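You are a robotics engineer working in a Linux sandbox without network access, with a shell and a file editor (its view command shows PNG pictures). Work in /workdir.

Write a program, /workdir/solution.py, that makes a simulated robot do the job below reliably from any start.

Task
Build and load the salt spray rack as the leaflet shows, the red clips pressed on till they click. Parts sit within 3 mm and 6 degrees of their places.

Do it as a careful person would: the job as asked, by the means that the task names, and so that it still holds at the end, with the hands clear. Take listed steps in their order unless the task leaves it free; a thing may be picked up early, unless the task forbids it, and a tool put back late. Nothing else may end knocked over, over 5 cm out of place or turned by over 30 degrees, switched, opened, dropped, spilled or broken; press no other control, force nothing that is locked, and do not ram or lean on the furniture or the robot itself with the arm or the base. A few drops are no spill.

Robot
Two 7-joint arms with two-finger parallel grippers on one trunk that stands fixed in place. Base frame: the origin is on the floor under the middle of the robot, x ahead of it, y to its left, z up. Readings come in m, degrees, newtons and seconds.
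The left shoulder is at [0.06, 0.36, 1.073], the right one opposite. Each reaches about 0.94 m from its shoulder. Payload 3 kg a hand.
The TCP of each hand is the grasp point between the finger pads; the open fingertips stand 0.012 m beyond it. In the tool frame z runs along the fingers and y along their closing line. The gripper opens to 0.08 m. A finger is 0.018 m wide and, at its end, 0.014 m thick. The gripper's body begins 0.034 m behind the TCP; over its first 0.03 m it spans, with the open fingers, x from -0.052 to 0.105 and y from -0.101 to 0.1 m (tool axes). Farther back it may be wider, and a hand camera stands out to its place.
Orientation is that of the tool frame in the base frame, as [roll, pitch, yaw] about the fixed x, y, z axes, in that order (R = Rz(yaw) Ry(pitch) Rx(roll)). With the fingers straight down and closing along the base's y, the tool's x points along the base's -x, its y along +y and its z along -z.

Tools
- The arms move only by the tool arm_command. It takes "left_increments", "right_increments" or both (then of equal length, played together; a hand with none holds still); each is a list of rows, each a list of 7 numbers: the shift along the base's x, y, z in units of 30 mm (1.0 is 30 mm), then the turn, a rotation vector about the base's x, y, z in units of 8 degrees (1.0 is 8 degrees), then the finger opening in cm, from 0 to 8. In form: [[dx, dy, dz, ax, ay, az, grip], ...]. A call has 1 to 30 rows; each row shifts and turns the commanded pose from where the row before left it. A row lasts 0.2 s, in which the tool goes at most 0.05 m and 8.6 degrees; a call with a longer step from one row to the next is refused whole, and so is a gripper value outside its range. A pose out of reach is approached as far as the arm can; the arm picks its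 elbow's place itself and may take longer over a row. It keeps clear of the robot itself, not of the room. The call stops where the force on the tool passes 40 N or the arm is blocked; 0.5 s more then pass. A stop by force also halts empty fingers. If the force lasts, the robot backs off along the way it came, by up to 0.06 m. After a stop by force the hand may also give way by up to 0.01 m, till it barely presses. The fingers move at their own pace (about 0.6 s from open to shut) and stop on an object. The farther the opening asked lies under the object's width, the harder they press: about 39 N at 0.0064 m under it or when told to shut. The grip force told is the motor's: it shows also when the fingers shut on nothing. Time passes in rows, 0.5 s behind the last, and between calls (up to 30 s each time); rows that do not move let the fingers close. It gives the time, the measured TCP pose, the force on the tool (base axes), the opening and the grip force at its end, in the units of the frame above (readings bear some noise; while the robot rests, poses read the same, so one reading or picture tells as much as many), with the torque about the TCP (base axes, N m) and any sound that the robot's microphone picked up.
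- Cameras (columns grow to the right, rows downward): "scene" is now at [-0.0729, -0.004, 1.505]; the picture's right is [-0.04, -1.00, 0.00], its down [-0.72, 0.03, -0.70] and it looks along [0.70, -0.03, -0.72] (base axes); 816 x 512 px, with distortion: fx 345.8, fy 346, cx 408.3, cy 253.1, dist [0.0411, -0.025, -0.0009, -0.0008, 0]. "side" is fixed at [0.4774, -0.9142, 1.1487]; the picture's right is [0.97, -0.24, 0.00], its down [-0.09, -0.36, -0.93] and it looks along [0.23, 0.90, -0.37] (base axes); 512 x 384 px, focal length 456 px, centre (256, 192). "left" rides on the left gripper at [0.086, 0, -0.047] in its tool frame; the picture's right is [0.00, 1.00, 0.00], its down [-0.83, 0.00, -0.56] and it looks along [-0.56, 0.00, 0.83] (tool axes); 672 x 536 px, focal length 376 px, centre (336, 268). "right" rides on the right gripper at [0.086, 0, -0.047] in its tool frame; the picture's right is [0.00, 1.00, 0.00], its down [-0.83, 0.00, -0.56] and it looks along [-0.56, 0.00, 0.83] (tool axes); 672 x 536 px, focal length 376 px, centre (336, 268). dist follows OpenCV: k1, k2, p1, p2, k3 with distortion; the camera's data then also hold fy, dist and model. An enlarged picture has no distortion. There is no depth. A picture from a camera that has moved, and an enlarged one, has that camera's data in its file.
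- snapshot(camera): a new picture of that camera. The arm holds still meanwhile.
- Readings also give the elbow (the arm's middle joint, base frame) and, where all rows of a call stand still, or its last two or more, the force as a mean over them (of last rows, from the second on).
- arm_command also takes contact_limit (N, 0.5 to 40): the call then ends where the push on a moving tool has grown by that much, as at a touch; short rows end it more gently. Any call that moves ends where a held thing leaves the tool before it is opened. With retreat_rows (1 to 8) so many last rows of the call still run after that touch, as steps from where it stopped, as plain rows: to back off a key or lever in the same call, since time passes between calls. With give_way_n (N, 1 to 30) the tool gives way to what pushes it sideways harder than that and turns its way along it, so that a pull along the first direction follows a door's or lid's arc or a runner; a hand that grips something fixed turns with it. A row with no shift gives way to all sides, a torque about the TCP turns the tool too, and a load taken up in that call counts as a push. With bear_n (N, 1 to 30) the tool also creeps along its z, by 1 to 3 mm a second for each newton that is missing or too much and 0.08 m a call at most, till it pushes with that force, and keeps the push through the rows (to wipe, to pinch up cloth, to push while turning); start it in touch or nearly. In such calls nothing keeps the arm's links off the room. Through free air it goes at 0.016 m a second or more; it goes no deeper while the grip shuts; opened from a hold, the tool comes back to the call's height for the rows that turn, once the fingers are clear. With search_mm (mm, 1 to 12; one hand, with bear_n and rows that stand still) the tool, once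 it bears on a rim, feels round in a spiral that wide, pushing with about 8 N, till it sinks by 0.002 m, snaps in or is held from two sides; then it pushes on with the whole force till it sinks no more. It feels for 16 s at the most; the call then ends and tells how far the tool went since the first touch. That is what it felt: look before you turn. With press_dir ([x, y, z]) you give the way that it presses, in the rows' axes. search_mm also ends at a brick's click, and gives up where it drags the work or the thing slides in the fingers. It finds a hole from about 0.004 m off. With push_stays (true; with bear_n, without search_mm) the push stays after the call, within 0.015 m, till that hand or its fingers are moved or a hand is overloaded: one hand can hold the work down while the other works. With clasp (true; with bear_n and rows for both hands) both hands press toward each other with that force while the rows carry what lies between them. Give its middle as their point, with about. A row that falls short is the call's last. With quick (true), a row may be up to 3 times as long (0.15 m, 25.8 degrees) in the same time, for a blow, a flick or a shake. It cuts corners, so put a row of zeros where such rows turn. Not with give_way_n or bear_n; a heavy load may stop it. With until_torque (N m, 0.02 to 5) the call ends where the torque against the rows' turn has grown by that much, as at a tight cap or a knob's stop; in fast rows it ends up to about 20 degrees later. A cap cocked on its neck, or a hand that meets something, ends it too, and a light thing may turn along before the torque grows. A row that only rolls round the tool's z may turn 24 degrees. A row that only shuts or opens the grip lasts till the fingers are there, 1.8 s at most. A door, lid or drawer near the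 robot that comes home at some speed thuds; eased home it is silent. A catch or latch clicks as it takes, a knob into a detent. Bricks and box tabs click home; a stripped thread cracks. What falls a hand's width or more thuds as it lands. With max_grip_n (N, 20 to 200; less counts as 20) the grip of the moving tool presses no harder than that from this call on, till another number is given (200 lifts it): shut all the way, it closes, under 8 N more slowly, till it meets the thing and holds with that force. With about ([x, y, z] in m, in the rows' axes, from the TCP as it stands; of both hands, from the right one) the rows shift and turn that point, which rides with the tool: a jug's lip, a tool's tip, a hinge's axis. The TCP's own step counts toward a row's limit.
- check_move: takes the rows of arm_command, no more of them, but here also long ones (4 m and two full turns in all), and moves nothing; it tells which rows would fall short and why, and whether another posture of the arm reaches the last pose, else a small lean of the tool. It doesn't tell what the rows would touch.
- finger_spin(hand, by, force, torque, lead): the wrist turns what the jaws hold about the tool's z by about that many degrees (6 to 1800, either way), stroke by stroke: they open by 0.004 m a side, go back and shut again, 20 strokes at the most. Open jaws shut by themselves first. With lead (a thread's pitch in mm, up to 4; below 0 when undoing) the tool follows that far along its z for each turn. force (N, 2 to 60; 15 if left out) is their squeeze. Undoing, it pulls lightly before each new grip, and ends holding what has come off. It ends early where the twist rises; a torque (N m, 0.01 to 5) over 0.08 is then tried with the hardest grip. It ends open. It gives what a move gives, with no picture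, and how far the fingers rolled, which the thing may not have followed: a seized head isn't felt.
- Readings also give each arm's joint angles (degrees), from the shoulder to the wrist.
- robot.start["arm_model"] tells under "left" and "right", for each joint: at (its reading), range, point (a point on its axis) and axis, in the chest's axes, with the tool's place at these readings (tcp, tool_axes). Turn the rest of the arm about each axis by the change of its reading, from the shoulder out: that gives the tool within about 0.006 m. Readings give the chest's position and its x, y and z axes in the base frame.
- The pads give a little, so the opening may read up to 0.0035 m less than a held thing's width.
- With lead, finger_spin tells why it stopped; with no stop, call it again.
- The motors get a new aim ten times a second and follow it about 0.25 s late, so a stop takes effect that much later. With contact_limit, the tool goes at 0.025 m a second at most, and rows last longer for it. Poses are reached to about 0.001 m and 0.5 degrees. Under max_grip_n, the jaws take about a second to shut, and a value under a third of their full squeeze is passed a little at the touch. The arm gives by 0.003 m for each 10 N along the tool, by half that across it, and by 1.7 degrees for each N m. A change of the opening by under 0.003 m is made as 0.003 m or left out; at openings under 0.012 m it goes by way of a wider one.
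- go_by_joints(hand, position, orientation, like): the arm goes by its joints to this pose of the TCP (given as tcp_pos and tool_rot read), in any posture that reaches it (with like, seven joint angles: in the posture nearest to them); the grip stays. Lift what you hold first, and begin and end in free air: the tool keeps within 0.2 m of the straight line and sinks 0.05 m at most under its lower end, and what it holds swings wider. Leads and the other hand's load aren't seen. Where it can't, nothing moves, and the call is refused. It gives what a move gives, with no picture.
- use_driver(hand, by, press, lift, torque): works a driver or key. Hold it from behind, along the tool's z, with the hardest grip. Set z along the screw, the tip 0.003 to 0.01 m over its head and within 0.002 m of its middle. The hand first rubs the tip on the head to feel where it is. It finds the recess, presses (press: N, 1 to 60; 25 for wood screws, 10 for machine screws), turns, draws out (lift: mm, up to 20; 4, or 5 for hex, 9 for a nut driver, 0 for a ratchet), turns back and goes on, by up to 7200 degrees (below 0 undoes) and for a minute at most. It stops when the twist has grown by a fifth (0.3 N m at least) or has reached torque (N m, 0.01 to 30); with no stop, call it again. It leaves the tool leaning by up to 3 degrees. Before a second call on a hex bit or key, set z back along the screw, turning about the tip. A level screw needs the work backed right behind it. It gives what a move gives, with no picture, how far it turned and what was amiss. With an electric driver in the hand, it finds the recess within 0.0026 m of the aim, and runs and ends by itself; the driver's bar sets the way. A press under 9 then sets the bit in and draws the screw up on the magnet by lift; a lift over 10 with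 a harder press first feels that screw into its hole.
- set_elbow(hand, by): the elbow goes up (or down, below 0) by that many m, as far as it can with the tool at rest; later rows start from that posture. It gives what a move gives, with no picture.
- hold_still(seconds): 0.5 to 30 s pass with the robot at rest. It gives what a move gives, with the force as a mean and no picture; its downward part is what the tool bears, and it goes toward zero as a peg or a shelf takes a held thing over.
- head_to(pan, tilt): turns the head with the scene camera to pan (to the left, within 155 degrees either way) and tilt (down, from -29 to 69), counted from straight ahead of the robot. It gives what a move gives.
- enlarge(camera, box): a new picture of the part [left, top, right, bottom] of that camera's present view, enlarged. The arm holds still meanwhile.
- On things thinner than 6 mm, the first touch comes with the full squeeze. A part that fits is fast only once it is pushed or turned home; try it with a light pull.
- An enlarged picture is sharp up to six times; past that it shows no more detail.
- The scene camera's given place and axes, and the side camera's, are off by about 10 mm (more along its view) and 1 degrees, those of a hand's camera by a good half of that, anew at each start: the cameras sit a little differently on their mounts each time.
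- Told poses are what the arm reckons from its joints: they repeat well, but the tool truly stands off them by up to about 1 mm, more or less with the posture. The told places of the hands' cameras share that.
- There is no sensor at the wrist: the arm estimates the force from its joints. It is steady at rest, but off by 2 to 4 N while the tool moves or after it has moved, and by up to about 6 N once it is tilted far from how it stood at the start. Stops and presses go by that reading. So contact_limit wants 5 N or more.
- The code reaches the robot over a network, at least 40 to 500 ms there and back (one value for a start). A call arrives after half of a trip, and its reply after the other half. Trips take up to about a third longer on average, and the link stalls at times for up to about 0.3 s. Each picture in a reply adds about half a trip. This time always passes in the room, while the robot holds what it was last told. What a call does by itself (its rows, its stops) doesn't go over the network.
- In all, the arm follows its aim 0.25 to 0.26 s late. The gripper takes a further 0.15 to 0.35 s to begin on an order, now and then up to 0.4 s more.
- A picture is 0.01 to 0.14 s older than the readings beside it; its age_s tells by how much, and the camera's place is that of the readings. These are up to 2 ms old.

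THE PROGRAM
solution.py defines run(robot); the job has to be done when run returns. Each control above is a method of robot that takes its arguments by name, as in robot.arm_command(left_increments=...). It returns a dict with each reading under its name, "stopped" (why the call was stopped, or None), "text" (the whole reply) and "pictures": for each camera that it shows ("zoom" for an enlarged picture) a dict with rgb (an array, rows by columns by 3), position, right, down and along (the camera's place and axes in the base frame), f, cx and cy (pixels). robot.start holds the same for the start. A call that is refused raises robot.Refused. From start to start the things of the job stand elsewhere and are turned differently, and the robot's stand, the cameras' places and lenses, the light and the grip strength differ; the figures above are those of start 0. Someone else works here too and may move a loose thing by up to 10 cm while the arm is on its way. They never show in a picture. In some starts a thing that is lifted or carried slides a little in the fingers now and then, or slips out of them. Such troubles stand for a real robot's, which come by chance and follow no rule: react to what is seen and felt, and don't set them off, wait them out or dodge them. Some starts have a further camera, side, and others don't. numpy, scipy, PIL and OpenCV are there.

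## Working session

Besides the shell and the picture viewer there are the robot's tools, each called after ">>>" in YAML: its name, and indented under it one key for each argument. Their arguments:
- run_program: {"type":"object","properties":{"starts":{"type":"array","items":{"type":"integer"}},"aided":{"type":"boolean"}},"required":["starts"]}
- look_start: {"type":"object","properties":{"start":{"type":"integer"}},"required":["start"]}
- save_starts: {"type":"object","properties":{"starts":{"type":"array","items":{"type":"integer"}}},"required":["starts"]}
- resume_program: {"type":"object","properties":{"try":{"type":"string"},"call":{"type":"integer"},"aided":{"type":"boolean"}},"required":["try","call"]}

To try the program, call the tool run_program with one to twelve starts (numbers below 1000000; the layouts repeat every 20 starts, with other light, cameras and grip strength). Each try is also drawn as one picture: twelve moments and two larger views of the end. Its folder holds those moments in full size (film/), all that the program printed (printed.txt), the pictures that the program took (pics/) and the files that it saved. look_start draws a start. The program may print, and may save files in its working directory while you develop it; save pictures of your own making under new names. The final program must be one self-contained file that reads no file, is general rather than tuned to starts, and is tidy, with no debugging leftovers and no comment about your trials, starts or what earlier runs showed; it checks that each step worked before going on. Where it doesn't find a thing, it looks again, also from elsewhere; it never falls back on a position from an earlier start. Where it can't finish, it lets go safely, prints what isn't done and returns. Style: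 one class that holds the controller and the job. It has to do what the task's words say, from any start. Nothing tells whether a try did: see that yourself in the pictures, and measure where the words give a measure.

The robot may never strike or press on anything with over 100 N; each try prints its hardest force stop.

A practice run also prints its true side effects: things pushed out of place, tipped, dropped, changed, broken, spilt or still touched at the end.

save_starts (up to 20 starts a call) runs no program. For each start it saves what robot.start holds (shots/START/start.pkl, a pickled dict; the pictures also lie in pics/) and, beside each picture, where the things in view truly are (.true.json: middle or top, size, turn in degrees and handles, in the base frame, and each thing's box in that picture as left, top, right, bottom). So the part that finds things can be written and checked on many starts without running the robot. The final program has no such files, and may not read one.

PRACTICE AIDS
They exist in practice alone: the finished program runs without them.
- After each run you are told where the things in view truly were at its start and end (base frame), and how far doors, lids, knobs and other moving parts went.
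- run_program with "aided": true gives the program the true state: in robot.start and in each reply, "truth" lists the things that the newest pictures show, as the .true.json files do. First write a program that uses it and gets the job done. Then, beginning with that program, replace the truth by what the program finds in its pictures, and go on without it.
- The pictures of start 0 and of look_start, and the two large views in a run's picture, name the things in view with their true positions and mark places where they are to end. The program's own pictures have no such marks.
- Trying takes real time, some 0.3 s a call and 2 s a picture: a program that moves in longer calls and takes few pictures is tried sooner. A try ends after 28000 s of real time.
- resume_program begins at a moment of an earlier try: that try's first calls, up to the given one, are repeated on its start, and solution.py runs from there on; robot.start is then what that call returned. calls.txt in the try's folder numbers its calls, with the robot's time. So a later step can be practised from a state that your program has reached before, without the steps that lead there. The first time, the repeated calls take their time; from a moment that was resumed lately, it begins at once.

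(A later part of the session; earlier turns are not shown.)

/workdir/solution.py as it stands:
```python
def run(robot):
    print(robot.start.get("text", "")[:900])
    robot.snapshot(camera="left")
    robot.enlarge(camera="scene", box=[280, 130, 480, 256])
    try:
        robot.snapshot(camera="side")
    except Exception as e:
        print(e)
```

>>> resume_program:
  try: "022_start89"
  call: 113

```text
start 89: the program ran to its end; ended at 326 s after 3 calls; force stops 1, the hardest at 40 N; side effects: none; picture: runs/023_start89/film.png
truly, at the start (base frame, m): rack cheek middle [0.661, 0.305, 0.785], turned -84.0 degrees; hanger bar middle [0.779, 0.232, 0.764], turned -84.0 degrees; rack cheek middle [0.667, 0.24, 0.785], turned -84.0 degrees; hanger bar middle [0.881, 0.242, 0.757], turned 126.0 degrees; zinc sample bolt middle [0.587, -0.292, 0.766], turned -45.0 degrees; zinc sample bolt middle [0.74, -0.369, 0.774], turned 161.0 degrees; passivated sample bolt middle [0.633, -0.178, 0.766], turned 40.0 degrees; passivated sample bolt middle [0.736, -0.254, 0.774], turned -117.0 degrees; oxide sample bolt middle [0.769, -0.304, 0.774], turned 160.0 degrees; oxide sample bolt middle [0.831, -0.37, 0.774], turned -162.0 degrees; fog collector middle [0.785, -0.24, 0.778], turned -90.0 degrees; fog funnel middle [0.946, -0.275, 0.771], turned -79.0 degrees; reference panel middle [0.785, -0.378, 0.783], turned -90.0 degrees; locking clip middle [0.78, 0.366, 0.748], turned 71.0 degrees; locking clip middle [0.631, -0.032, 0.748], turned 160.0 degrees; frame board middle [0.734, 0.227, 0.751], turned -84.0 degrees
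truly, at the end (base frame, m): rack cheek middle [0.818, 0.035, 0.791], turned 90.0 degrees; hanger bar middle [0.792, -0.051, 0.822], turned -90.0 degrees; rack cheek middle [0.819, -0.135, 0.791], turned -90.0 degrees; hanger bar middle [0.845, -0.05, 0.822], turned 90.0 degrees; zinc sample bolt middle [0.587, -0.292, 0.766], turned -45.0 degrees; zinc sample bolt middle [0.74, -0.369, 0.774], turned 161.0 degrees; passivated sample bolt middle [0.633, -0.178, 0.766], turned 40.0 degrees; passivated sample bolt middle [0.736, -0.254, 0.774], turned -117.0 degrees; oxide sample bolt middle [0.769, -0.304, 0.774], turned 160.0 degrees; oxide sample bolt middle [0.831, -0.37, 0.774], turned -162.0 degrees; fog collector middle [0.785, -0.24, 0.778], turned -90.0 degrees; fog funnel middle [0.946, -0.275, 0.771], turned -79.0 degrees; reference panel middle [0.785, -0.378, 0.783], turned -90.0 degrees; locking clip middle [0.78, 0.366, 0.748], turned 71.0 degrees; locking clip middle [0.665, 0.011, 0.75], turned -166.0 degrees; frame board middle [0.734, 0.227, 0.751], turned -84.0 degrees
time: 324.5
left_tcp_pos: [0.6607, 0.0787, 0.84]
left_tool_rot: [-179.8, 51.0, 29.6]
left_wrist_force: [-0.6, -0.7, -0.9]
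left_torque: [-0.09, 0.14, -0.26]
left_opening: 0.0109
left_grasp_force: 0.0
left_joint angles: [3.0, 66.7, 22.3, 54.3, 15.4, 97.4, -134.4]
left_elbow: [0.3779, 0.312, 1.1279]
right_tcp_pos: [0.4203, -0.449, 1.0729]
right_tool_rot: [-179.5, 0.0, 120.4]
right_wrist_force: [1.2, -1.4, -0.7]
right_torque: [0.09, 0.29, -0.06]
right_opening: 0.0158
right_grasp_force: 0.0
right_joint angles: [-47.4, -36.5, 30.6, 148.4, 19.0, 65.7, 29.5]
right_elbow: [0.0019, -0.2351, 1.369]
left joints allow a turn about the tool's z of: [80.0, -260.0]
chest position: [-0.0002, 0.0, 1.0729]
chest axes: [[1.0, 0.0, 0.0001], [0.0, 1.0, 0.0], [-0.0001, 0.0, 1.0]]
head pan, tilt: [1.8, 43.7]
stops so far: 1, the hardest at 40 N
stopped in row 23 (left hand): the force on the tool passed its lim
```

```bash
cd /workdir; ls; ls src dev tmp runs; wc -l src/*; cat dev/build.py; cat tmp/cfg.json
```

```text
dev
pics
runs
shots
solution.py
src
start0
tmp
dev:
ba.py
bt.py
build.py
ck.py
ev.py
ld.py
lg.sh
lib0.py
m1.py
m2.py
m3.py
m4.py
m5.py
m6.py
m7.py
m8.py
mont.py
off.py
ov.py
ov2.py
ov3.py
ov4.py
p1.py
p2.py
rs.py
s.sh
sm.py
stage1.py
t1.py
t10.py
t11.py
t12.py
t13.py
t14.py
t15.py
t16.py
t17.py
t18.py
t19.py
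t2.py
t20.py
t21.py
t22.py
t23.py
t24.py
t25.py
t26.py
t27.py
t28.py
t29.py
t3.py
t30.py
t31.py
t4.py
t5.py
t6.py
t7.py
t8.py
t9.py
tail_dev.py
tail_survey.py
tr.py
util.py
v1.py
v2.py

runs:
002_start1
003_start1
004_start17
005_start17
006_start0
006_start1
007_start0
007_start1
008_start10
008_start2
008_start3
008_start4
008_start5
008_start6
008_start7
008_start8
008_start9
009_start11
009_start12
009_start13
009_start14
009_start15
009_start16
009_start17
009_start18
009_start19
010_start0
011_start0
012_start0
013_start0
014_start0
015_start0
016_start24
016_start27
016_start30
016_start35
017_start20
017_start22
017_start31
017_start32
018_start41
018_start43
018_start54
018_start56
018_start58
019_start61
019_start73
019_start74
019_start76
019_start78
020_start74
021_start65
021_start66
021_start77
021_start79
022_start85
022_start86
022_start88
022_start89
022_start94
023_start89

src:
a_geom.py
b_shapes.py
c_vision.py
d_arm.py
e_relief.py
f_search.py
g_kinds.py
h_plan.py
k_robot.py
z_run.py

tmp:
a.png
b.png
cfg.json
m0.png
m1.png
mont.py
o1.txt
o2.txt
p_1.txt
p_12.txt
p_14.txt
p_16.txt
p_18.txt
p_6.txt
p_a.txt
p_b.txt
pads.pkl
sol_016.py
sol_022.py
src_v1
src_v2
src_v3
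src_v4
summ.py
t2.pkl
things0.pkl
things1.pkl
things10.pkl
things11.pkl
things12.pkl
things13.pkl
things14.pkl
things15.pkl
things16.pkl
things17.pkl
things18.pkl
things19.pkl
things2.pkl
things3.pkl
things4.pkl
things5.pkl
things6.pkl
things7.pkl
things8.pkl
things9.pkl
   201 src/a_geom.py
    98 src/b_shapes.py
   183 src/c_vision.py
    64 src/d_arm.py
    64 src/e_relief.py
   145 src/f_search.py
   111 src/g_kinds.py
   306 src/h_plan.py
   873 src/k_robot.py
    10 src/z_run.py
  2055 total
import sys,glob
src=''.join(open(f).read() for f in sorted(glob.glob('/workdir/src/*.py')))
for t in sys.argv[1:]: src+='\n\n'+open(f'/workdir/dev/{t}.py').read()
open('/workdir/solution.py','w').write(src)
{}
```

```bash
cd /workdir; cat src/k_robot.py | head -700
```

```text
# ---------------------------------------------------------------------------------------------
# The controller and the job
# ---------------------------------------------------------------------------------------------

BENCH_HEIGHT = 0.74
SURE, LIKELY = 0.62, 0.52
AT_EASE = turn(Z, -60) @ DOWN
ARM_STIFFNESS = 1500
ROW_UNITS = np.repeat([0.03, 8 * DEG], 3)
BAR_SHIFTS = np.array([1.2 * Y, -1.2 * Y, 2.4 * Y, -2.4 * Y, 1.5 * X, -1.5 * X]) * MM


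class Setback(Exception):
    """A move did not work out, and may be tried again."""


class Stuck(Exception):
    """The job cannot go on."""


def errors(shift, spin):
    """Expected errors in mm and degrees, as a slack for a fit."""
    return np.r_[np.multiply(shift, MM), np.multiply(spin, DEG)]


def raised(where, height, axis=Z):
    return pose(axis * height) @ where


def is_in_place(kind, where, meant):
    middle, spin = (kind.shape.low + kind.shape.high) / 2, between(meant, where)[3:]
    spin = np.cross(spin, meant[:3, 2]) if kind.twins is ROUND else spin
    return norm(carry(where, middle) - carry(meant, middle)) < 2.6 * MM and norm(spin) < 4.5 * DEG


def is_easy(move):
    return move is not None and move.cost < 45


class RackBuilder:
    def __init__(self, robot):
        self.robot, self.state = robot, robot.start
        chest = pose(self.state["chest position"], np.array(self.state["chest axes"]).T)
        self.arms = {hand: make_arm(self.state["arm_model"][hand], chest) for hand in HANDS}
        self.sizes = {name: np.array(p["rgb"].shape[1::-1]) for name, p in self.state["pictures"].items()}
        self.lenses = {hand: Record(pose=np.eye(4), grey=np.full(3, 150.0), f=self.state["pictures"][hand]["f"])
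                       for hand in HANDS}
        self.offsets = {hand: np.zeros(6) for hand in HANDS}
        self.jaws = {hand: WIDE_OPEN for hand in HANDS}
        self.things, self.base, self.bench, self.homes = [], None, BENCH_HEIGHT, {}
        self.held, self.working, self.sounds = None, None, ""
        self.last_seen, self.mirages, self.snags, self.doubts = {}, [], [], []

    # -- Readings and motion --------------------------------------------------------------------

    def told(self, hand):
        axes = Rotation.from_euler("xyz", self.state[hand + "_tool_rot"], degrees=True).as_matrix()
        return pose(self.state[hand + "_tcp_pos"], axes)

    def tool(self, hand):
        """The tool's pose, in agreement with the last picture of its camera."""
        return nudged(self.told(hand), self.offsets[hand])

    def joints(self, hand):
        return np.array(self.state[hand + "_joint angles"]) * DEG

    def opening(self, hand):
        return self.state[hand + "_opening"]

    def force(self, hand):
        return np.array(self.state[hand + "_wrist_force"])

    def drive(self, hand, tools, openings=None, **options):
        """Takes a hand through some poses, one a row. Tells whether nothing stopped it."""
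        openings = [self.jaws[hand]] * len(tools) if openings is None else openings
        for first in range(0, len(tools), 30):
            chunk = np.array(tools[first:first + 30])
            steps = between(np.r_[[self.tool(hand)], chunk[:-1]], chunk) / ROW_UNITS
            steps /= np.maximum(1, np.maximum(norm(steps[:, :3]) / 1.6, norm(steps[:, 3:]) / 1.05))[:, None]
            rows = np.c_[steps, 100 * np.array(openings[first:first + 30])].round(6).tolist()
            self.state = self.robot.arm_command(**{hand + "_increments": rows}, **options)
            self.sounds += str(self.state.get("heard", ""))
            if self.state["stopped"]:
                return False
        return True

    def line(self, start, goal, step):
        """Poses along a straight line, a step apart at most."""
        way = between(start, goal)
        count = int(max(norm(way[:3]) / step, norm(way[3:]) / (7.5 * DEG))) + 1
        return [nudged(start, way * (i + 1) / count) for i in range(count)]

    def slide(self, hand, goal, step, **options):
        return self.drive(hand, self.line(self.tool(hand), goal, step) + [goal], **options)

    def set_jaws(self, hand, opening, **options):
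        self.jaws[hand] = opening
        self.drive(hand, [self.tool(hand)], **options)

    def twist_to(self, hand, tools, joints):
        """The turn about the vertical that gets a hand to some poses within its last joint's range."""
        change = lean_and_twist(tools)[1] - lean_and_twist(self.tool(hand))[1]
        by_joint = self.arms[hand].twist_sign * (joints[..., 6] - self.joints(hand)[6])
        return change + 2 * np.pi * np.round((by_joint - change) / (2 * np.pi))

    def hand_points(self, hand, opening):
        """Points of a hand and of what it holds, in its tool frame."""
        points = np.r_[PALM_POINTS, finger_points(self.opening(hand)), finger_points(opening)]
        if self.held and self.held.hand == hand:
            points = np.r_[points, carry(self.held.pose, sparse(self.held.thing.shape.edges.at, 8 * MM))]
        return points

    def others(self, *some):
        """All known things but some, and but the one that is held."""
        return [t for t in self.things if not any(t is s for s in (*some, self.held and self.held.thing))]

    def room(self, *gone):
        return make_room(self.others(*gone), self.base.pose, self.snags)

    def route(self, hand, goal, opening):
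        """Poses that lead from over a hand's place to over a goal, clear of all on the bench, within
        the arm's reach, and with a held part well inside the bench's edges."""
        arm, start, points = self.arms[hand], self.tool(hand), self.hand_points(hand, opening)
        heights = np.maximum(widened(height_map(self.others(), self.bench), 25), self.bench + 0.05)
        (lean, twist), end_lean = lean_and_twist(start), lean_and_twist(goal)[0]
        change = self.twist_to(hand, goal, solve_arm(arm, goal[None])[0][0])
        shift = goal[:3, 3] - start[:3, 3]
        count = int(max(norm(shift) / 0.03, (abs(change) + norm(end_lean - lean)) / (8 * DEG))) + 2
        t = np.linspace(0, 1, count + 1)[:, None]
        routes = []
        for pull in (0, 0.03, 0.07, 0.12, 0.2, *(-0.04, -0.08, -0.12) * bool(self.held)):
            at = start[:3, 3] + t * shift
            at += pull * (1 - np.abs(2 * t - 1) ** 3) * unit((arm.points[0] - at) * (1, 1, 0))
            route = tool_pose(at, lean + t * (end_lean - lean), twist + t[:, 0] * change)
            floor = at[:, 2] + 0.02 - headroom(heights, carry(route, points))
            floor = ndimage.maximum_filter1d(np.maximum(floor, at[:, 2]), 3)
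            route[:, 2, 3] = (floor - 0.015 * np.abs(np.subtract.outer(*[np.arange(count + 1)] * 2))).max(1)
            risk = 0.1 + brink(self.base.pose, at[1:]) if self.held else np.ones(count)
            routes.append((np.isinf(solve_arm(arm, route[1:-1])[1]).sum() + norm(np.diff(at, axis=0)) @ risk, route))
        return min(routes, key=lambda r: r[0])[1]

    def cross(self, hand, goal, opening=None):
        """Takes a hand straight up, across, where its fingers go to an opening, and straight down."""
        before, after = self.jaws[hand], self.jaws[hand] if opening is None else opening
        route = self.route(hand, goal, after)
        up = self.line(self.tool(hand), route[0], 0.03)
        across = [p for a, b in zip(route, route[1:]) for p in self.line(a, b, 0.04)]
        across += across[-1:] * ((6 if after != before else 0) - len(across))
        rest = across + self.line(route[-1], goal, 0.013) + [goal] * 2
        self.jaws[hand] = after
        if not self.drive(hand, up + rest, [before] * len(up) + [after] * len(rest)):
            raise Setback("the hand was stopped on its way")
        if norm(between(self.tool(hand), goal)[:3]) > 3 * MM:
            self.slide(hand, goal, 0.01)

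    def travel(self, hand, goal, opening=None):
        """Takes a hand to a goal, with the other one out of the way and the elbow up."""
        if self.working != hand or abs(self.joints(hand)[2]) > 75 * DEG:
            self.withdraw(self.working or HANDS[hand == "left"])
            self.working = hand
            self.unwind(hand)
        self.cross(hand, goal, opening)

    def withdraw(self, hand):
        self.working, shoulder = hand, self.arms[hand].points[0]
        self.cross(hand, pose(shoulder + (0.36, 0.25 * shoulder[1], 0)) @ AT_EASE)

    def unwind(self, hand):
        """Brings an arm forward, high over the bench, in its easiest posture."""
        ready = pose(self.arms[hand].points[0] + (0.57, 0, -0.06)) @ AT_EASE
        with suppress(self.robot.Refused):
            self.state = self.robot.go_by_joints(
                hand=hand, position=ready[:3, 3].tolist(),
                orientation=Rotation.from_matrix(ready[:3, :3]).as_euler("xyz", degrees=True).tolist(),
                like=(solve_arm(self.arms[hand], ready[None])[0][0] / DEG).tolist())

    # -- Looking --------------------------------------------------------------------------------

    def look(self, hand, points=None):
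        """A view through a hand's camera, enlarged on some points if any are given."""
        lens, size = self.lenses[hand], self.sizes[hand]
        frame = np.r_[0, 0, size]
        if points is not None:
            whole = Record(camera=self.tool(hand) @ CAMERA @ lens.pose, f=lens.f, centre=size / 2)
            pixels = project(whole, points)[0].clip(0, size)
            half = size / 2 * np.clip(((np.ptp(pixels, axis=0) + 90) / size).max(), 0.35, 1)
            middle = np.clip((pixels.min(0) + pixels.max(0)) / 2, half, size - half)
            frame = np.r_[middle - half, middle + half].round().astype(int)
        view = make_view(self.robot.enlarge(camera=hand, box=frame.tolist())["pictures"]["zoom"], lens)
        self.offsets[hand] = between(self.told(hand), view.told @ inverse(CAMERA))
        view.fingers = [Record(shape=FINGER, pose=self.tool(hand) @ p) for p in finger_poses(self.opening(hand))]
        return view

    def viewpoints(self, hand, aim, distance, count, twist_apart=0):
        """Tool poses that show a point from well spread directions, in a handy order."""
        around, slope, roll = np.array(list(product(range(0, 360, 30), (8, 22, 36), range(0, 360, 30)))).T
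        around = around + RANDOM.uniform(0, 30)
        eyes = pose(aim) @ turn(Z, around) @ turn(Y, slope) @ turn(Z, roll) @ pose(Z * distance) @ DOWN
        tools = eyes @ inverse(CAMERA)
        joints, cost = solve_arm(self.arms[hand], tools)
        twist = self.twist_to(hand, tools, joints) / DEG
        cost = cost + (norm(lean_and_twist(tools)[0]) / (35 * DEG)) ** 2 + np.abs(twist) / 150
        heights = widened(height_map(self.others(), self.bench + 0.06), 25)
        cost[headroom(heights, carry(tools, self.hand_points(hand, WIDE_OPEN))) < 0.02] = np.inf
        chosen = []
        while len(chosen) < count and np.isfinite(cost.min()):
            chosen.append(cost.argmin())
            apart = norm(eyes[:, :3, 2] - eyes[chosen[-1], :3, 2]) / DEG
            cost = cost + 8 * np.exp(-(apart / 28) ** 2) + twist_apart * np.exp(-((twist - twist[chosen[-1]]) / 60) ** 2)
        chosen.sort(key=lambda i: twist[i])
        return tools[chosen[::-1] if chosen and abs(twist[chosen[-1]]) < abs(twist[chosen[0]]) else chosen]

    def look_around(self, hand, aim, distance, count, points=None, twist_apart=0):
        views = []
        for tool in self.viewpoints(hand, aim, distance, count, twist_apart):
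            self.travel(hand, tool, None if self.held else WIDE_OPEN)
            views.append(self.look(hand, points))
            if self.held:
                views[-1].fingers.append(Record(shape=self.held.thing.shape, pose=self.tool(hand) @ self.held.pose))
        return views

    def nearer_hand(self, point):
        return min(HANDS, key=lambda hand: norm(self.arms[hand].points[0] - point) - 0.03 * (hand == self.working))

    # -- Finding things -------------------------------------------------------------------------

    def find_mat(self):
        """Roughly where the green mat lies, from the head's camera."""
        for pan in (None, 0, 40, -40):
            if pan is not None:
                self.state = self.robot.head_to(pan=pan, tilt=45)
            picture = self.robot.enlarge(camera="scene", box=[0, 0, *self.sizes["scene"].tolist()])["pictures"]["zoom"]
            view = make_view(picture, Record(pose=np.eye(4), grey=np.median(picture["rgb"].reshape(-1, 3), 0)))
            pixels = np.argwhere(ndimage.binary_opening(tint(view, "green") > 0.5, iterations=2))[:, ::-1]
            rays = np.c_[(pixels - view.centre) / view.f, np.ones(len(pixels))] @ view.camera[:3, :3].T
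            points = view.camera[:3, 3] + rays * (self.bench - view.camera[2, 3]) / rays[:, 2:].clip(max=-0.1)
            if len(points) > 300:
                points = points[norm(points - np.median(points, 0)) < 0.4]
                return np.percentile(points, (1, 99), 0).mean(0)
        raise Stuck("the mat is not in sight")

    def calibrate(self, hand, aim):
        """Views the base from all round, to learn its pose and how the hand's camera truly sits.
        Returns the base, the views, and the view of the finger pads."""
        lens = self.lenses[hand]
        for _ in range(3):
            views = self.look_around(hand, aim, 0.32, 4, twist_apart=6)
            guess = best_guess([clues(v, "grey", [], 4) for v in views], RACK_BASE, aim, self.bench)
            trials = []
            for ahead in (0, -12, 12):
                base, lens.pose = Record(kind=RACK_BASE, shape=BASE, pose=guess, seat=None), at_mm(0, 0, ahead)
                for view in views:
                    view.sway.pose, view.camera = np.eye(4), view.told @ lens.pose
                adjust(views, [base], (12, 8, 5, 3, 2, 1.3))
                trials.append((support(views, BASE, base.pose), base, lens.pose))
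            _, base, lens.pose = max(trials, key=lambda trial: trial[0])
            pads = pad_view(views)
            adjust(views, [base], (4, 3, 2, 1.3, 1), [pads])
            if support(views, BASE, base.pose) > 0.58:
                plate = carry(base.pose, box((10, 70), 100, (PLATE, PLATE)) * MM)
                lens.grey = np.median(np.concatenate([pick(v.rgb, project(v, plate)[0]) for v in views]), 0)
                return base, views, pads
            lens.pose = np.eye(4)
        raise Stuck("the base is not in sight")

    def side_of(self, hand):
        return carry(self.base.pose, (-0.03, 0.31 if hand == "left" else -0.31, 0))

    def survey(self):
        """Finds the base, calibrates both cameras on it, and finds all that stands around it."""
        aim, views, pad_views = self.find_mat(), [], []
        self.things = [Record(shape=shape([unseen]), pose=pose(aim), seat=None)
                       for unseen in (box((170, 450), 700, (0, 270)), box(600, 1200, (0, 80)))]
        for hand in HANDS:
            self.base, near, pads = self.calibrate(hand, aim)
            aim, self.bench = self.base.pose[:3, 3], self.base.pose[2, 3]
< truncated lines 279-429 >
...          guess = best_guess(near, kind, spot, self.bench)
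            where, share = polish([c.view for c in near], kind, guess, self.things)
            afloat = headroom(heights, carry(where, kind.shape.edges.at)) > 0.02
            if self.is_free(kind, where):
                yield share + min(likeness(near, kind.shape, where[None])[0][0] - 0.4, 0) - 0.15 * afloat, where
            if not self.missing(kind):
                return

    # -- Close looks ----------------------------------------------------------------------------

    def confirm(self, hand, thing, least=0.58):
        """Measures a part from the hand over it, and forgets it if too few of its edges show."""
        view, others = self.look(hand, carry(thing.pose, thing.shape.corners)), self.others(thing)
        slack, about = errors((2, 2, 0.3), (1, 1, 4)), pose(middle_of(thing))
        where, share = fit([view], thing.shape, thing.pose, 3 * MM, others, slack, about)
        if share < 0.8:
            wider = fit([view], thing.shape, where, 6 * MM, others, slack * (1 + LEVEL), about)
            where, share = wider if wider[1] > max(share + 0.1, 0.75) else (where, share)
        self.note("confirm", thing, view, where, share)
        if share < least:
            self.mirages.append(thing)
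            self.forget(thing, thing.pose[:3, 3])
            raise Setback(f"the {thing.kind.name} is not where it was")
        thing.pose = where

    def has_lost_hold(self):
        return self.opening(self.held.hand) < self.held.width - 5 * MM

    def measure_held(self, view, *alternatives):
        """Measures how the held part sits between the pads. Tells whether it has slid there."""
        held, others = self.held, self.others()
        if self.has_lost_hold():
            raise Setback(f"the {held.thing.kind.name} slipped out")
        tool, form = self.tool(held.hand), held.thing.shape
        pads, before = tool @ PAD, held.pose
        where, share = max((fit([view], form, tool @ p, 3 * MM, others, errors((0.2, 0.2, 0.2), (1, 2, 1)), pads)
                            for p in (before, *alternatives)), key=lambda f: f[1])
        if share < 0.75:
            slips = [pose(a * d * 6 * MM) for a in (X, Z) for d in (-1, 1)] + list(turn(Y, [0, -10, 10, -25, 25]))
            fits = [fit([view], form, pads @ slip @ inverse(PAD) @ before, 5 * MM, others,
                        errors((2, 0.3, 2), (1, 6, 1)), pads) for slip in slips]
            where, share = max([(where, share + 0.1), *fits], key=lambda f: f[1])
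        self.note("held", held.thing, view, where, share, tool @ before)
        held.pose = inverse(tool) @ where
        view.fingers.append(Record(shape=form, pose=where))
        return norm(carry(held.pose, form.corners) - carry(before, form.corners)).max() > 4 * MM

    def measure_rack(self, views):
        """Measures the base again with the frame on it. Tells whether it is still there."""
        frame = [self.base] + [t for t in self.seated() if any(t.kind is kind for kind in FRAME_PARTS)]
        form, others = assembly(frame, self.base.pose), self.others(*frame)
        where, share = fit(views, form, self.base.pose, 4 * MM, others, errors((1.5, 1.5, 0.5), (0.1, 0.1, 0.1)))
        in_sight = sum(len(seen_edges(view, form, where, others).at) for view in views) > 120
        if in_sight and share < 0.58:
            wider = fit(views, form, where, 9 * MM, others, errors((5, 5, 0.4), (0.1, 0.1, 2)))
            where, share = wider if wider[1] > share + 0.15 else (where, share)
        self.note("base", self.base, views[0], where, share)
        self.move_rack(where)
        return share > 0.5 or not in_sight

    def move_rack(self, where):
        change, self.base.pose = where @ inverse(self.base.pose), where
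        for thing in self.seated():
            thing.pose = change @ thing.pose

    def find_rack(self):
        """Looks for the base from several sides, in case it has been moved."""
        aim = self.base.pose[:3, 3]
        views = self.look_around(self.working, aim, 0.32, 3)
        others = self.others(self.base)
        guess = best_guess([clues(v, "grey", [], 4) for v in views], RACK_BASE, aim, self.bench)
        fits = [fit(views, BASE, start, 8 * MM, others, LEVEL * 0.02 + 1e-4) for start in (self.base.pose, guess)]
        self.move_rack(max(fits, key=lambda f: f[1])[0])

    def hosts(self, kind, seat):
        points = carry(self.base.pose @ seat, kind.shape.edges.at)
        return [t for t in self.seated() if t.kind is kind.host and gaps(points, [t], 0.01).min() < 4 * MM]

    def seat_pose(self, kind, seat):
        """Where a seat truly is: it goes along with the parts that it is in."""
        if seat is None:
            return None
        where, shifts = self.base.pose @ seat, []
        for host in self.hosts(kind, seat):
            meant = self.base.pose @ host.seat
            mouth = carry(inverse(meant) @ where, kind.depth * Z).clip(host.shape.low, host.shape.high)
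            shifts.append((carry(host.pose, mouth) - carry(meant, mouth)) * (1, 1, 0))
        return pose(np.mean(shifts, 0)) @ where if shifts else where

    def measure_seat(self, view, seat):
        """Measures the rack under the held part."""
        if not self.measure_rack([view]):
            self.find_rack()
            raise Setback("the base is not where it was")
        for host in self.hosts(self.held.thing.kind, seat):
            where, share = fit([view], host.shape, host.pose, 2 * MM, self.others(host),
                               errors((0.5, 0.5, 0.2), (0.3, 0.3, 0.3)))
            self.note("host", host, view, where, share)
            if share > 0.5:
                host.pose = where

    def verify(self, thing, seat, views):
        """Measures a part at its seat. If it is not in place, it counts as loose or as lost."""
        meant, form, others = self.base.pose @ seat, thing.shape, self.others(thing)
        fits = [fit(views, form, thing.pose, 1.4 * MM, others, errors((0.2, 0.2, 0.1), (0.5, 0.5, 0.5))),
                fit(views, form, meant, 2.5 * MM, others, errors((0.3, 0.3, 0.1), (2, 2, 2))),
                fit(views, form, meant, 5 * MM, others, errors((0.7, 0.7, 3), (3, 3, 8)))]
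        thing.pose, share = max(fits, key=lambda f: f[1] + 0.08 * is_in_place(thing.kind, f[0], meant))
        self.note("sits", thing, views[0], thing.pose, share, meant)
        thing.seat = seat if share > 0.5 and is_in_place(thing.kind, thing.pose, meant) else None
        if share <= 0.5:
            self.forget(thing, thing.pose[:3, 3])

    def note(self, *args):
        pass

    # -- Moving parts ---------------------------------------------------------------------------

    def rise_over(self, thing, tool, opening):
        """How far a hand at a part has to rise for its fingers to be well over it."""
        top = carry(thing.pose, thing.shape.corners)[:, 2].max()
        return max(0.03, top + 0.015 - carry(tool, finger_points(opening))[:, 2].min())

    def reach_for(self, move):
        """Puts the open fingers round a part as planned."""
        hand, thing = move.hand, move.thing
        grip, rise = inverse(thing.pose) @ move.tool, self.rise_over(thing, move.tool, move.opening)
        self.travel(hand, raised(move.tool, rise), move.opening)
        self.confirm(hand, thing)
        goal = thing.pose @ grip
        self.drive(hand, self.line(self.tool(hand), raised(goal, rise - 8 * MM), 0.01)
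                   + self.line(raised(goal, rise - 8 * MM), goal, 4 * MM) + [goal], contact_limit=7)
        if norm(between(self.tool(hand), goal)[:3]) > 2.5 * MM:
            self.forget(thing, thing.pose[:3, 3])
            raise Setback(f"the fingers met something beside the {thing.kind.name}")

    def draw_off(self, hand, thing, opening, axis=Z):
        """Opens the fingers and draws them off a part."""
        self.set_jaws(hand, opening)
        self.slide(hand, raised(self.tool(hand), self.rise_over(thing, self.tool(hand), opening), axis), 0.012)

    def stroke(self, hand, tool, shift):
        """Presses the shut fingers down at a pose under the hand, and draws them along."""
        self.slide(hand, raised(tool, -3 * MM), 3 * MM, contact_limit=6)
        path = self.line(self.tool(hand), pose(shift) @ self.tool(hand), 6 * MM)
        self.drive(hand, [self.tool(hand)] * 3 + path, bear_n=8, press_dir=[0, 0, -1])
        self.slide(hand, raised(self.tool(hand), 0.04), 0.012)

    def drag(self, move):
        """Draws a part along the bench as planned."""
        self.travel(move.hand, raised(move.tool, 0.04), 0)
        self.confirm(move.hand, move.thing, 0.4)
        self.stroke(move.hand, move.tool, move.stroke)
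        self.forget(move.thing, middle_of(move.thing) + move.stroke)

    def put_right(self, board):
        """Draws a board back to where it stood, if it has been pushed well away from there."""
        middle = middle_of(board)
        shift, hand = (self.homes[board.kind.name] - middle) * (1, 1, 0), self.nearer_hand(middle)
        if norm(shift) > 0.03:
            spots, tools = presses(self.arms[hand], self.room(board), board)
            if len(spots):
                tool = tools[np.argmin(100 * norm(spots - middle) + 5 * norm(lean_and_twist(tools)[0]))]
                self.travel(hand, raised(tool, 0.025), 0)
                self.stroke(hand, tool, shift)
                self.find_board(board)

    def take(self, move):
        """Grips a part as planned and lifts it."""
        hand, thing, kind = move.hand, move.thing, move.thing.kind
        self.reach_for(move)
        self.set_jaws(hand, 0, max_grip_n=kind.squeeze)
        width, start = kind.grips.widths[move.grip], self.tool(hand)
        if not width - 4.5 * MM < self.opening(hand) < width + 3.5 * MM:
            self.set_jaws(hand, move.opening)
            self.forget(thing, thing.pose[:3, 3])
            raise Setback(f"the fingers did not close well on the {kind.name}")
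        as_it_lay, pinch = inverse(start) @ thing.pose, kind.twins[move.twin] @ kind.grips.tools[move.grip]
        self.held = Record(hand=hand, thing=thing, seat=move.seat, grip=move.grip, width=width,
                           pose=squared(as_it_lay, pinch), origin=Record(tool=start, opening=move.opening))
        clear = raised(start, 0.05)
        if not self.drive(hand, self.line(start, raised(start, 0.02), 5 * MM)
                          + self.line(raised(start, 0.02), clear, 0.015) + [clear] * 2):
            raise Setback(f"the {kind.name} did not come up")
        self.measure_held(self.look(hand), *[as_it_lay] * bool(move.give))

    def put(self):
        """Puts the held part into its seat, or else down on its way there."""
        held = self.held
        move = plan_putting(self.arms, self.room(), held, self.seat_pose(held.thing.kind, held.seat))
        self.note("put", move)
        if move is None:
            self.put_back()
            raise Setback(f"the {held.thing.kind.name} could go nowhere in that grip")
        (self.insert if move.seated else self.park)(move)

    def put_back(self):
        """Puts the held part down where it was taken."""
        hand, origin = self.held.hand, self.held.origin
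        self.travel(hand, raised(origin.tool, 0.03))
        self.slide(hand, origin.tool, 2.5 * MM, contact_limit=6)
        self.let_go(origin.opening)

    def let_go(self, opening, axis=Z):
        hand, thing = self.held.hand, self.held.thing
        thing.pose, self.held = self.tool(hand) @ self.held.pose, None
        self.draw_off(hand, thing, opening, axis)

    def park(self, move):
        """Puts the held part down on the bench."""
        held, hand = self.held, self.held.hand
        where = move.tool @ held.pose
        self.travel(hand, raised(move.tool, 0.02))
        if self.measure_held(self.look(hand)):
            raise Setback(f"the {held.thing.kind.name} slid in the fingers")
        goal = where @ inverse(held.pose)
        self.slide(hand, goal, 2.5 * MM, contact_limit=6)
        if self.tool(hand)[2, 3] > goal[2, 3] + 6 * MM or self.has_lost_hold():
            raise Setback(f"the {held.thing.kind.name} did not get down to the bench")
        self.let_go(move.opening)
        held.thing.pose = move.goal

    def insert(self, move):
        """Puts the held part into its seat, and checks it there."""
        held, hand, thing, kind = self.held, self.held.hand, self.held.thing, self.held.thing.kind
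        relation, axis = inverse(move.goal) @ move.tool @ held.pose, move.goal[:3, 2]
        depth = kind.depth - move.lift
        self.travel(hand, raised(move.tool, depth + 0.012, axis))
        view = self.look(hand)
        if self.measure_held(view):
            raise Setback(f"the {kind.name} slid in the fingers")
        self.measure_seat(view, held.seat)
        goal = self.seat_pose(kind, held.seat) @ relation @ inverse(held.pose)
        self.slide(hand, raised(goal, depth + 4 * MM, axis), 2 * MM)
        self.sounds, unloaded = "", self.force(hand)
        if self.work_in(goal, axis, depth) > 4.5 * MM and not self.clicked() or self.has_lost_hold():
            self.slide(hand, raised(self.tool(hand), depth + 0.01, axis), 5 * MM)
            raise Setback(f"the {kind.name} did not go in")
        if kind is CLIPS:
            self.press(hand)
        self.relax(hand, axis, unloaded)
        self.let_go(move.opening, axis)
        if thing.shape is BOLT and held.width < HEAD_WIDTH * MM:
            self.square_head(hand, thing, held.seat)
        if kind is CLIPS and not self.clicked():
            self.press_with_tips(hand, thing)
        view = self.look(hand)
        self.measure_rack([view])
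        if kind is CLIPS and self.clicked():
            thing.seat, thing.pose = held.seat, self.base.pose @ held.seat
        else:
            self.verify(thing, held.seat, [view])
            if kind is CLIPS and thing.seat is not None:
                self.doubts.append("a clip is in place, but no click was heard")

    def sink(self, goal, axis):
        """Lowers the held part along an axis to a goal's level, going along with what guides it
        aside. Returns by how much it stays short."""
        hand, before = self.held.hand, np.inf
        for _ in range(5):
            arrived = self.slide(hand, goal, 2.5 * MM, contact_limit=10)
            short = between(goal, self.tool(hand))[:3] @ axis
            self.note("inserted", short, between(self.tool(hand), goal))
            if arrived or not 1.5 * MM < short < before - 0.7 * MM or self.has_lost_hold():
                break
            goal, before = pose(self.tool(hand)[:3, 3] - short * axis, goal[:3, :3]), short
        return short

    def work_in(self, goal, axis, depth):
        """Gets the held part down into its seat, feeling for the mouth if it lands on the rim.
        Returns by how much it stays short."""
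        hand, short = self.held.hand, self.sink(goal, axis)
```

```bash
cd /workdir; sed -n 272,432p src/k_robot.py
```

```text
        """Finds the base, calibrates both cameras on it, and finds all that stands around it."""
        aim, views, pad_views = self.find_mat(), [], []
        self.things = [Record(shape=shape([unseen]), pose=pose(aim), seat=None)
                       for unseen in (box((170, 450), 700, (0, 270)), box(600, 1200, (0, 80)))]
        for hand in HANDS:
            self.base, near, pads = self.calibrate(hand, aim)
            aim, self.bench = self.base.pose[:3, 3], self.base.pose[2, 3]
            views += near + self.look_around(hand, self.side_of(hand), 0.38, 4)
            pad_views.append(pads)
        self.things = [self.base]
        for kind in BOARDS:
            self.find_fixture(kind, views)
        adjust(views, self.things, (5, 3, 2, 1.3, 1), pad_views)
        self.bench = self.base.pose[2, 3]
        self.homes = {board.kind.name: middle_of(board) for board in self.boards()}
        for kind in CLUTTER:
            self.find_fixture(kind, views)
        self.find_parts(PARTS, views)
        for kind in PARTS:
            if self.missing(kind):
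                self.search(kind)

    def search(self, kind):
        """Looks for the missing parts of a kind: where one was last seen, then all over the bench."""
        aims = [self.side_of("left"), self.side_of("right"), self.base.pose[:3, 3]]
        aims = [(aim, 0.34, 4) for aim in (aims if any(kind is k for k in FRAME_PARTS) else aims[1:] + aims[:1])]
        if kind.name in self.last_seen:
            aim = np.r_[self.last_seen.pop(kind.name)[:2], self.bench + 0.02]
            aims = [(aim, 0.27, 3)] + sorted(aims, key=lambda a: norm(a[0] - aim))
        for aim, distance, count in aims:
            views = self.look_around(self.nearer_hand(aim), aim, distance, count)
            self.recheck(views)
            self.find_parts([k for k in PARTS if k is kind or k.name in self.last_seen], views)
            if not self.missing(kind):
                return

    def recheck(self, views):
        """Checks the boards and the loose parts that some views show, as they may have been pushed."""
        for thing in self.boards() + self.loose():
            others = self.others(thing)
            if sum(len(seen_edges(view, thing.shape, thing.pose, others).at) for view in views) < 130:
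                continue
            where, share = fit(views, thing.shape, thing.pose, 3 * MM, others, errors((2, 2, 0.2), (0.1, 0.1, 0.7)))
            self.note("recheck", thing, views[0], where, share)
            if not thing.kind.fixture:
                if share < 0.42:
                    self.forget(thing, middle_of(thing))
            elif share > 0.6:
                thing.pose = where
            else:
                self.find_board(thing)

    def find_board(self, board):
        views = self.look_around(self.nearer_hand(middle_of(board)), middle_of(board), 0.38, 3)
        self.things = self.others(board)
        self.find_fixture(board.kind, views)
        if self.missing(board.kind):
            self.things.append(board)

    def forget(self, thing, spot):
        self.things = [t for t in self.things if t is not thing]
        self.last_seen[thing.kind.name] = spot

    def of_kind(self, kind):
        return [t for t in self.things if t.kind is kind]

    def loose(self, kind=None):
        return [t for t in self.others() if t.seat is None and not t.kind.fixture and (kind is None or t.kind is kind)]

    def boards(self):
        return [board for kind in BOARDS for board in self.of_kind(kind)]

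    def seated(self):
        return [t for t in self.things if t.seat is not None]

    def find_fixture(self, kind, views):
        """Searches some views for a board, or for one of the things that stand around."""
        evidence = [clues(v, kind.colour, [t for t in self.things if t.kind.blocks_view], 4) for v in views]
        score, best = 0, None
        for spot in islice(self.hot_spots(evidence, 0.012, 0.1), 9):
            where = best_guess(evidence, kind, spot, self.bench)
            where = fit(views, kind.shape, where, 8 * MM, slack=LEVEL * 0.03 + 1e-4)[0]
            if (gaps(carry(where, kind.shape.skin), self.things, 0.01) < 5 * MM).mean() < 0.4:
                score, best = max((score, best), (sum(likeness(evidence, kind.shape, where[None]))[0], where),
                                  key=lambda found: found[0])
            if score > kind.sure:
                break
        if score > 0.75 * kind.sure:
            self.add(kind, best)

    def find_parts(self, kinds, views):
        """Searches some views for the parts of some kinds that are not known yet."""
        views, before = [without(v, self.things) for v in views], len(self.things)
        for kind in kinds:
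            doubtful, known = [], len(self.things)
            masks = [t for t in self.things if t.kind.blocks_view]
            for score, where in chain(self.candidates(kind, views, masks),
                                      self.candidates(kind, views, [t for t in masks if t.kind.fixture])):
                doubtful.append((score, where))
                if score > SURE:
                    self.add(kind, where)
            for score, where in sorted(doubtful, key=lambda d: -d[0]):
                if score > LIKELY and self.missing(kind) and self.is_free(kind, where, self.mirages):
                    self.add(kind, where)
            views = [without(v, self.things[known:]) for v in views]
        self.sort_finishes([t for t in self.things[before:] if t.shape is BOLT], views)

    def sort_finishes(self, bolts, views):
        """Deals the finishes out among some bolts by their colours."""
        kinds, shares = [bolt.kind for bolt in bolts], {}
        for kind in {k.name: k for k in kinds}.values():
            evidence = [clues(v, kind.colour, [], 1) for v in views]
            shares[kind.name] = likeness(evidence, BOLT, np.array([b.pose for b in bolts]))[0]
        if bolts:
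            for kind, i in zip(kinds, linear_sum_assignment([-shares[k.name] for k in kinds])[1]):
                bolts[i].kind = kind

    def missing(self, kind):
        return kind.count - len(self.of_kind(kind))

    def is_free(self, kind, where, mirages=()):
        """Whether no known part already fills the room that a new one would take."""
        parts = [t for t in [*self.things, *mirages] if not t.kind.fixture]
        return (gaps(carry(where, kind.shape.skin), parts, 2 * MM) < MM).mean() < 0.3

    def add(self, kind, where):
        if not kind.fixture:
            where = settled(kind, where, height_map([t for t in self.things if t.kind.fixture], self.bench))
        self.things.append(Record(kind=kind, shape=kind.shape, pose=where, seat=None))

    def hot_spots(self, evidence, step, apart):
        """Yields the places over the bench where the views agree best on a colour, outside known things."""
        cells = np.moveaxis(np.mgrid[-0.33:0.27:step, -0.66:0.66:step, 0.006:0.112:1.4 * step], 0, -1)
        grid = carry(self.base.pose, cells)
        heat = heat_map(evidence, grid)
        while heat.max() > 0.002:
            spot = grid.reshape(-1, 3)[heat.argmax()]
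            known = gaps(spot, self.things, 0.01) < 3 * MM and step < 0.01
            heat[norm((grid - spot) * (1, 1, known)) < (0.012 if known else apart)] = 0
            if not known:
                yield spot

    def candidates(self, kind, views, masks):
        """Yields scored poses for a missing part: from the boards' places for it, then from the
        pictures, outside some masking things."""
        if not self.missing(kind):
            return
        evidence, heights = [clues(v, kind.colour, masks, 1) for v in views], height_map(self.others(), self.bench)
        guesses = [t.pose @ home for k, board, home in HOMES for t in self.things if k is kind and t.shape is board]
        if len(kind.twins) > 4:
            floor = np.moveaxis(np.mgrid[-0.33:0.27:0.003, -0.66:0.66:0.003, 0:0.009:0.008], 0, -1)
            guesses = standing_guesses(evidence, kind.shape, carry(self.base.pose, floor))
        spots = islice(self.hot_spots(evidence, 0.006, 0.022), 14)
        for spot, guess in chain(((g[:3, 3], g) for g in guesses), ((s, None) for s in spots)):
            near = [c for c in evidence
                    if in_frame(c.view, project(c.view, spot)[0]) and norm(c.view.camera[:3, 3] - spot) < 0.55]
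            if guess is None:
                guess = best_guess(near, kind, spot, self.bench)
            where, share = polish([c.view for c in near], kind, guess, self.things)
            afloat = headroom(heights, carry(where, kind.shape.edges.at)) > 0.02
            if self.is_free(kind, where):
```

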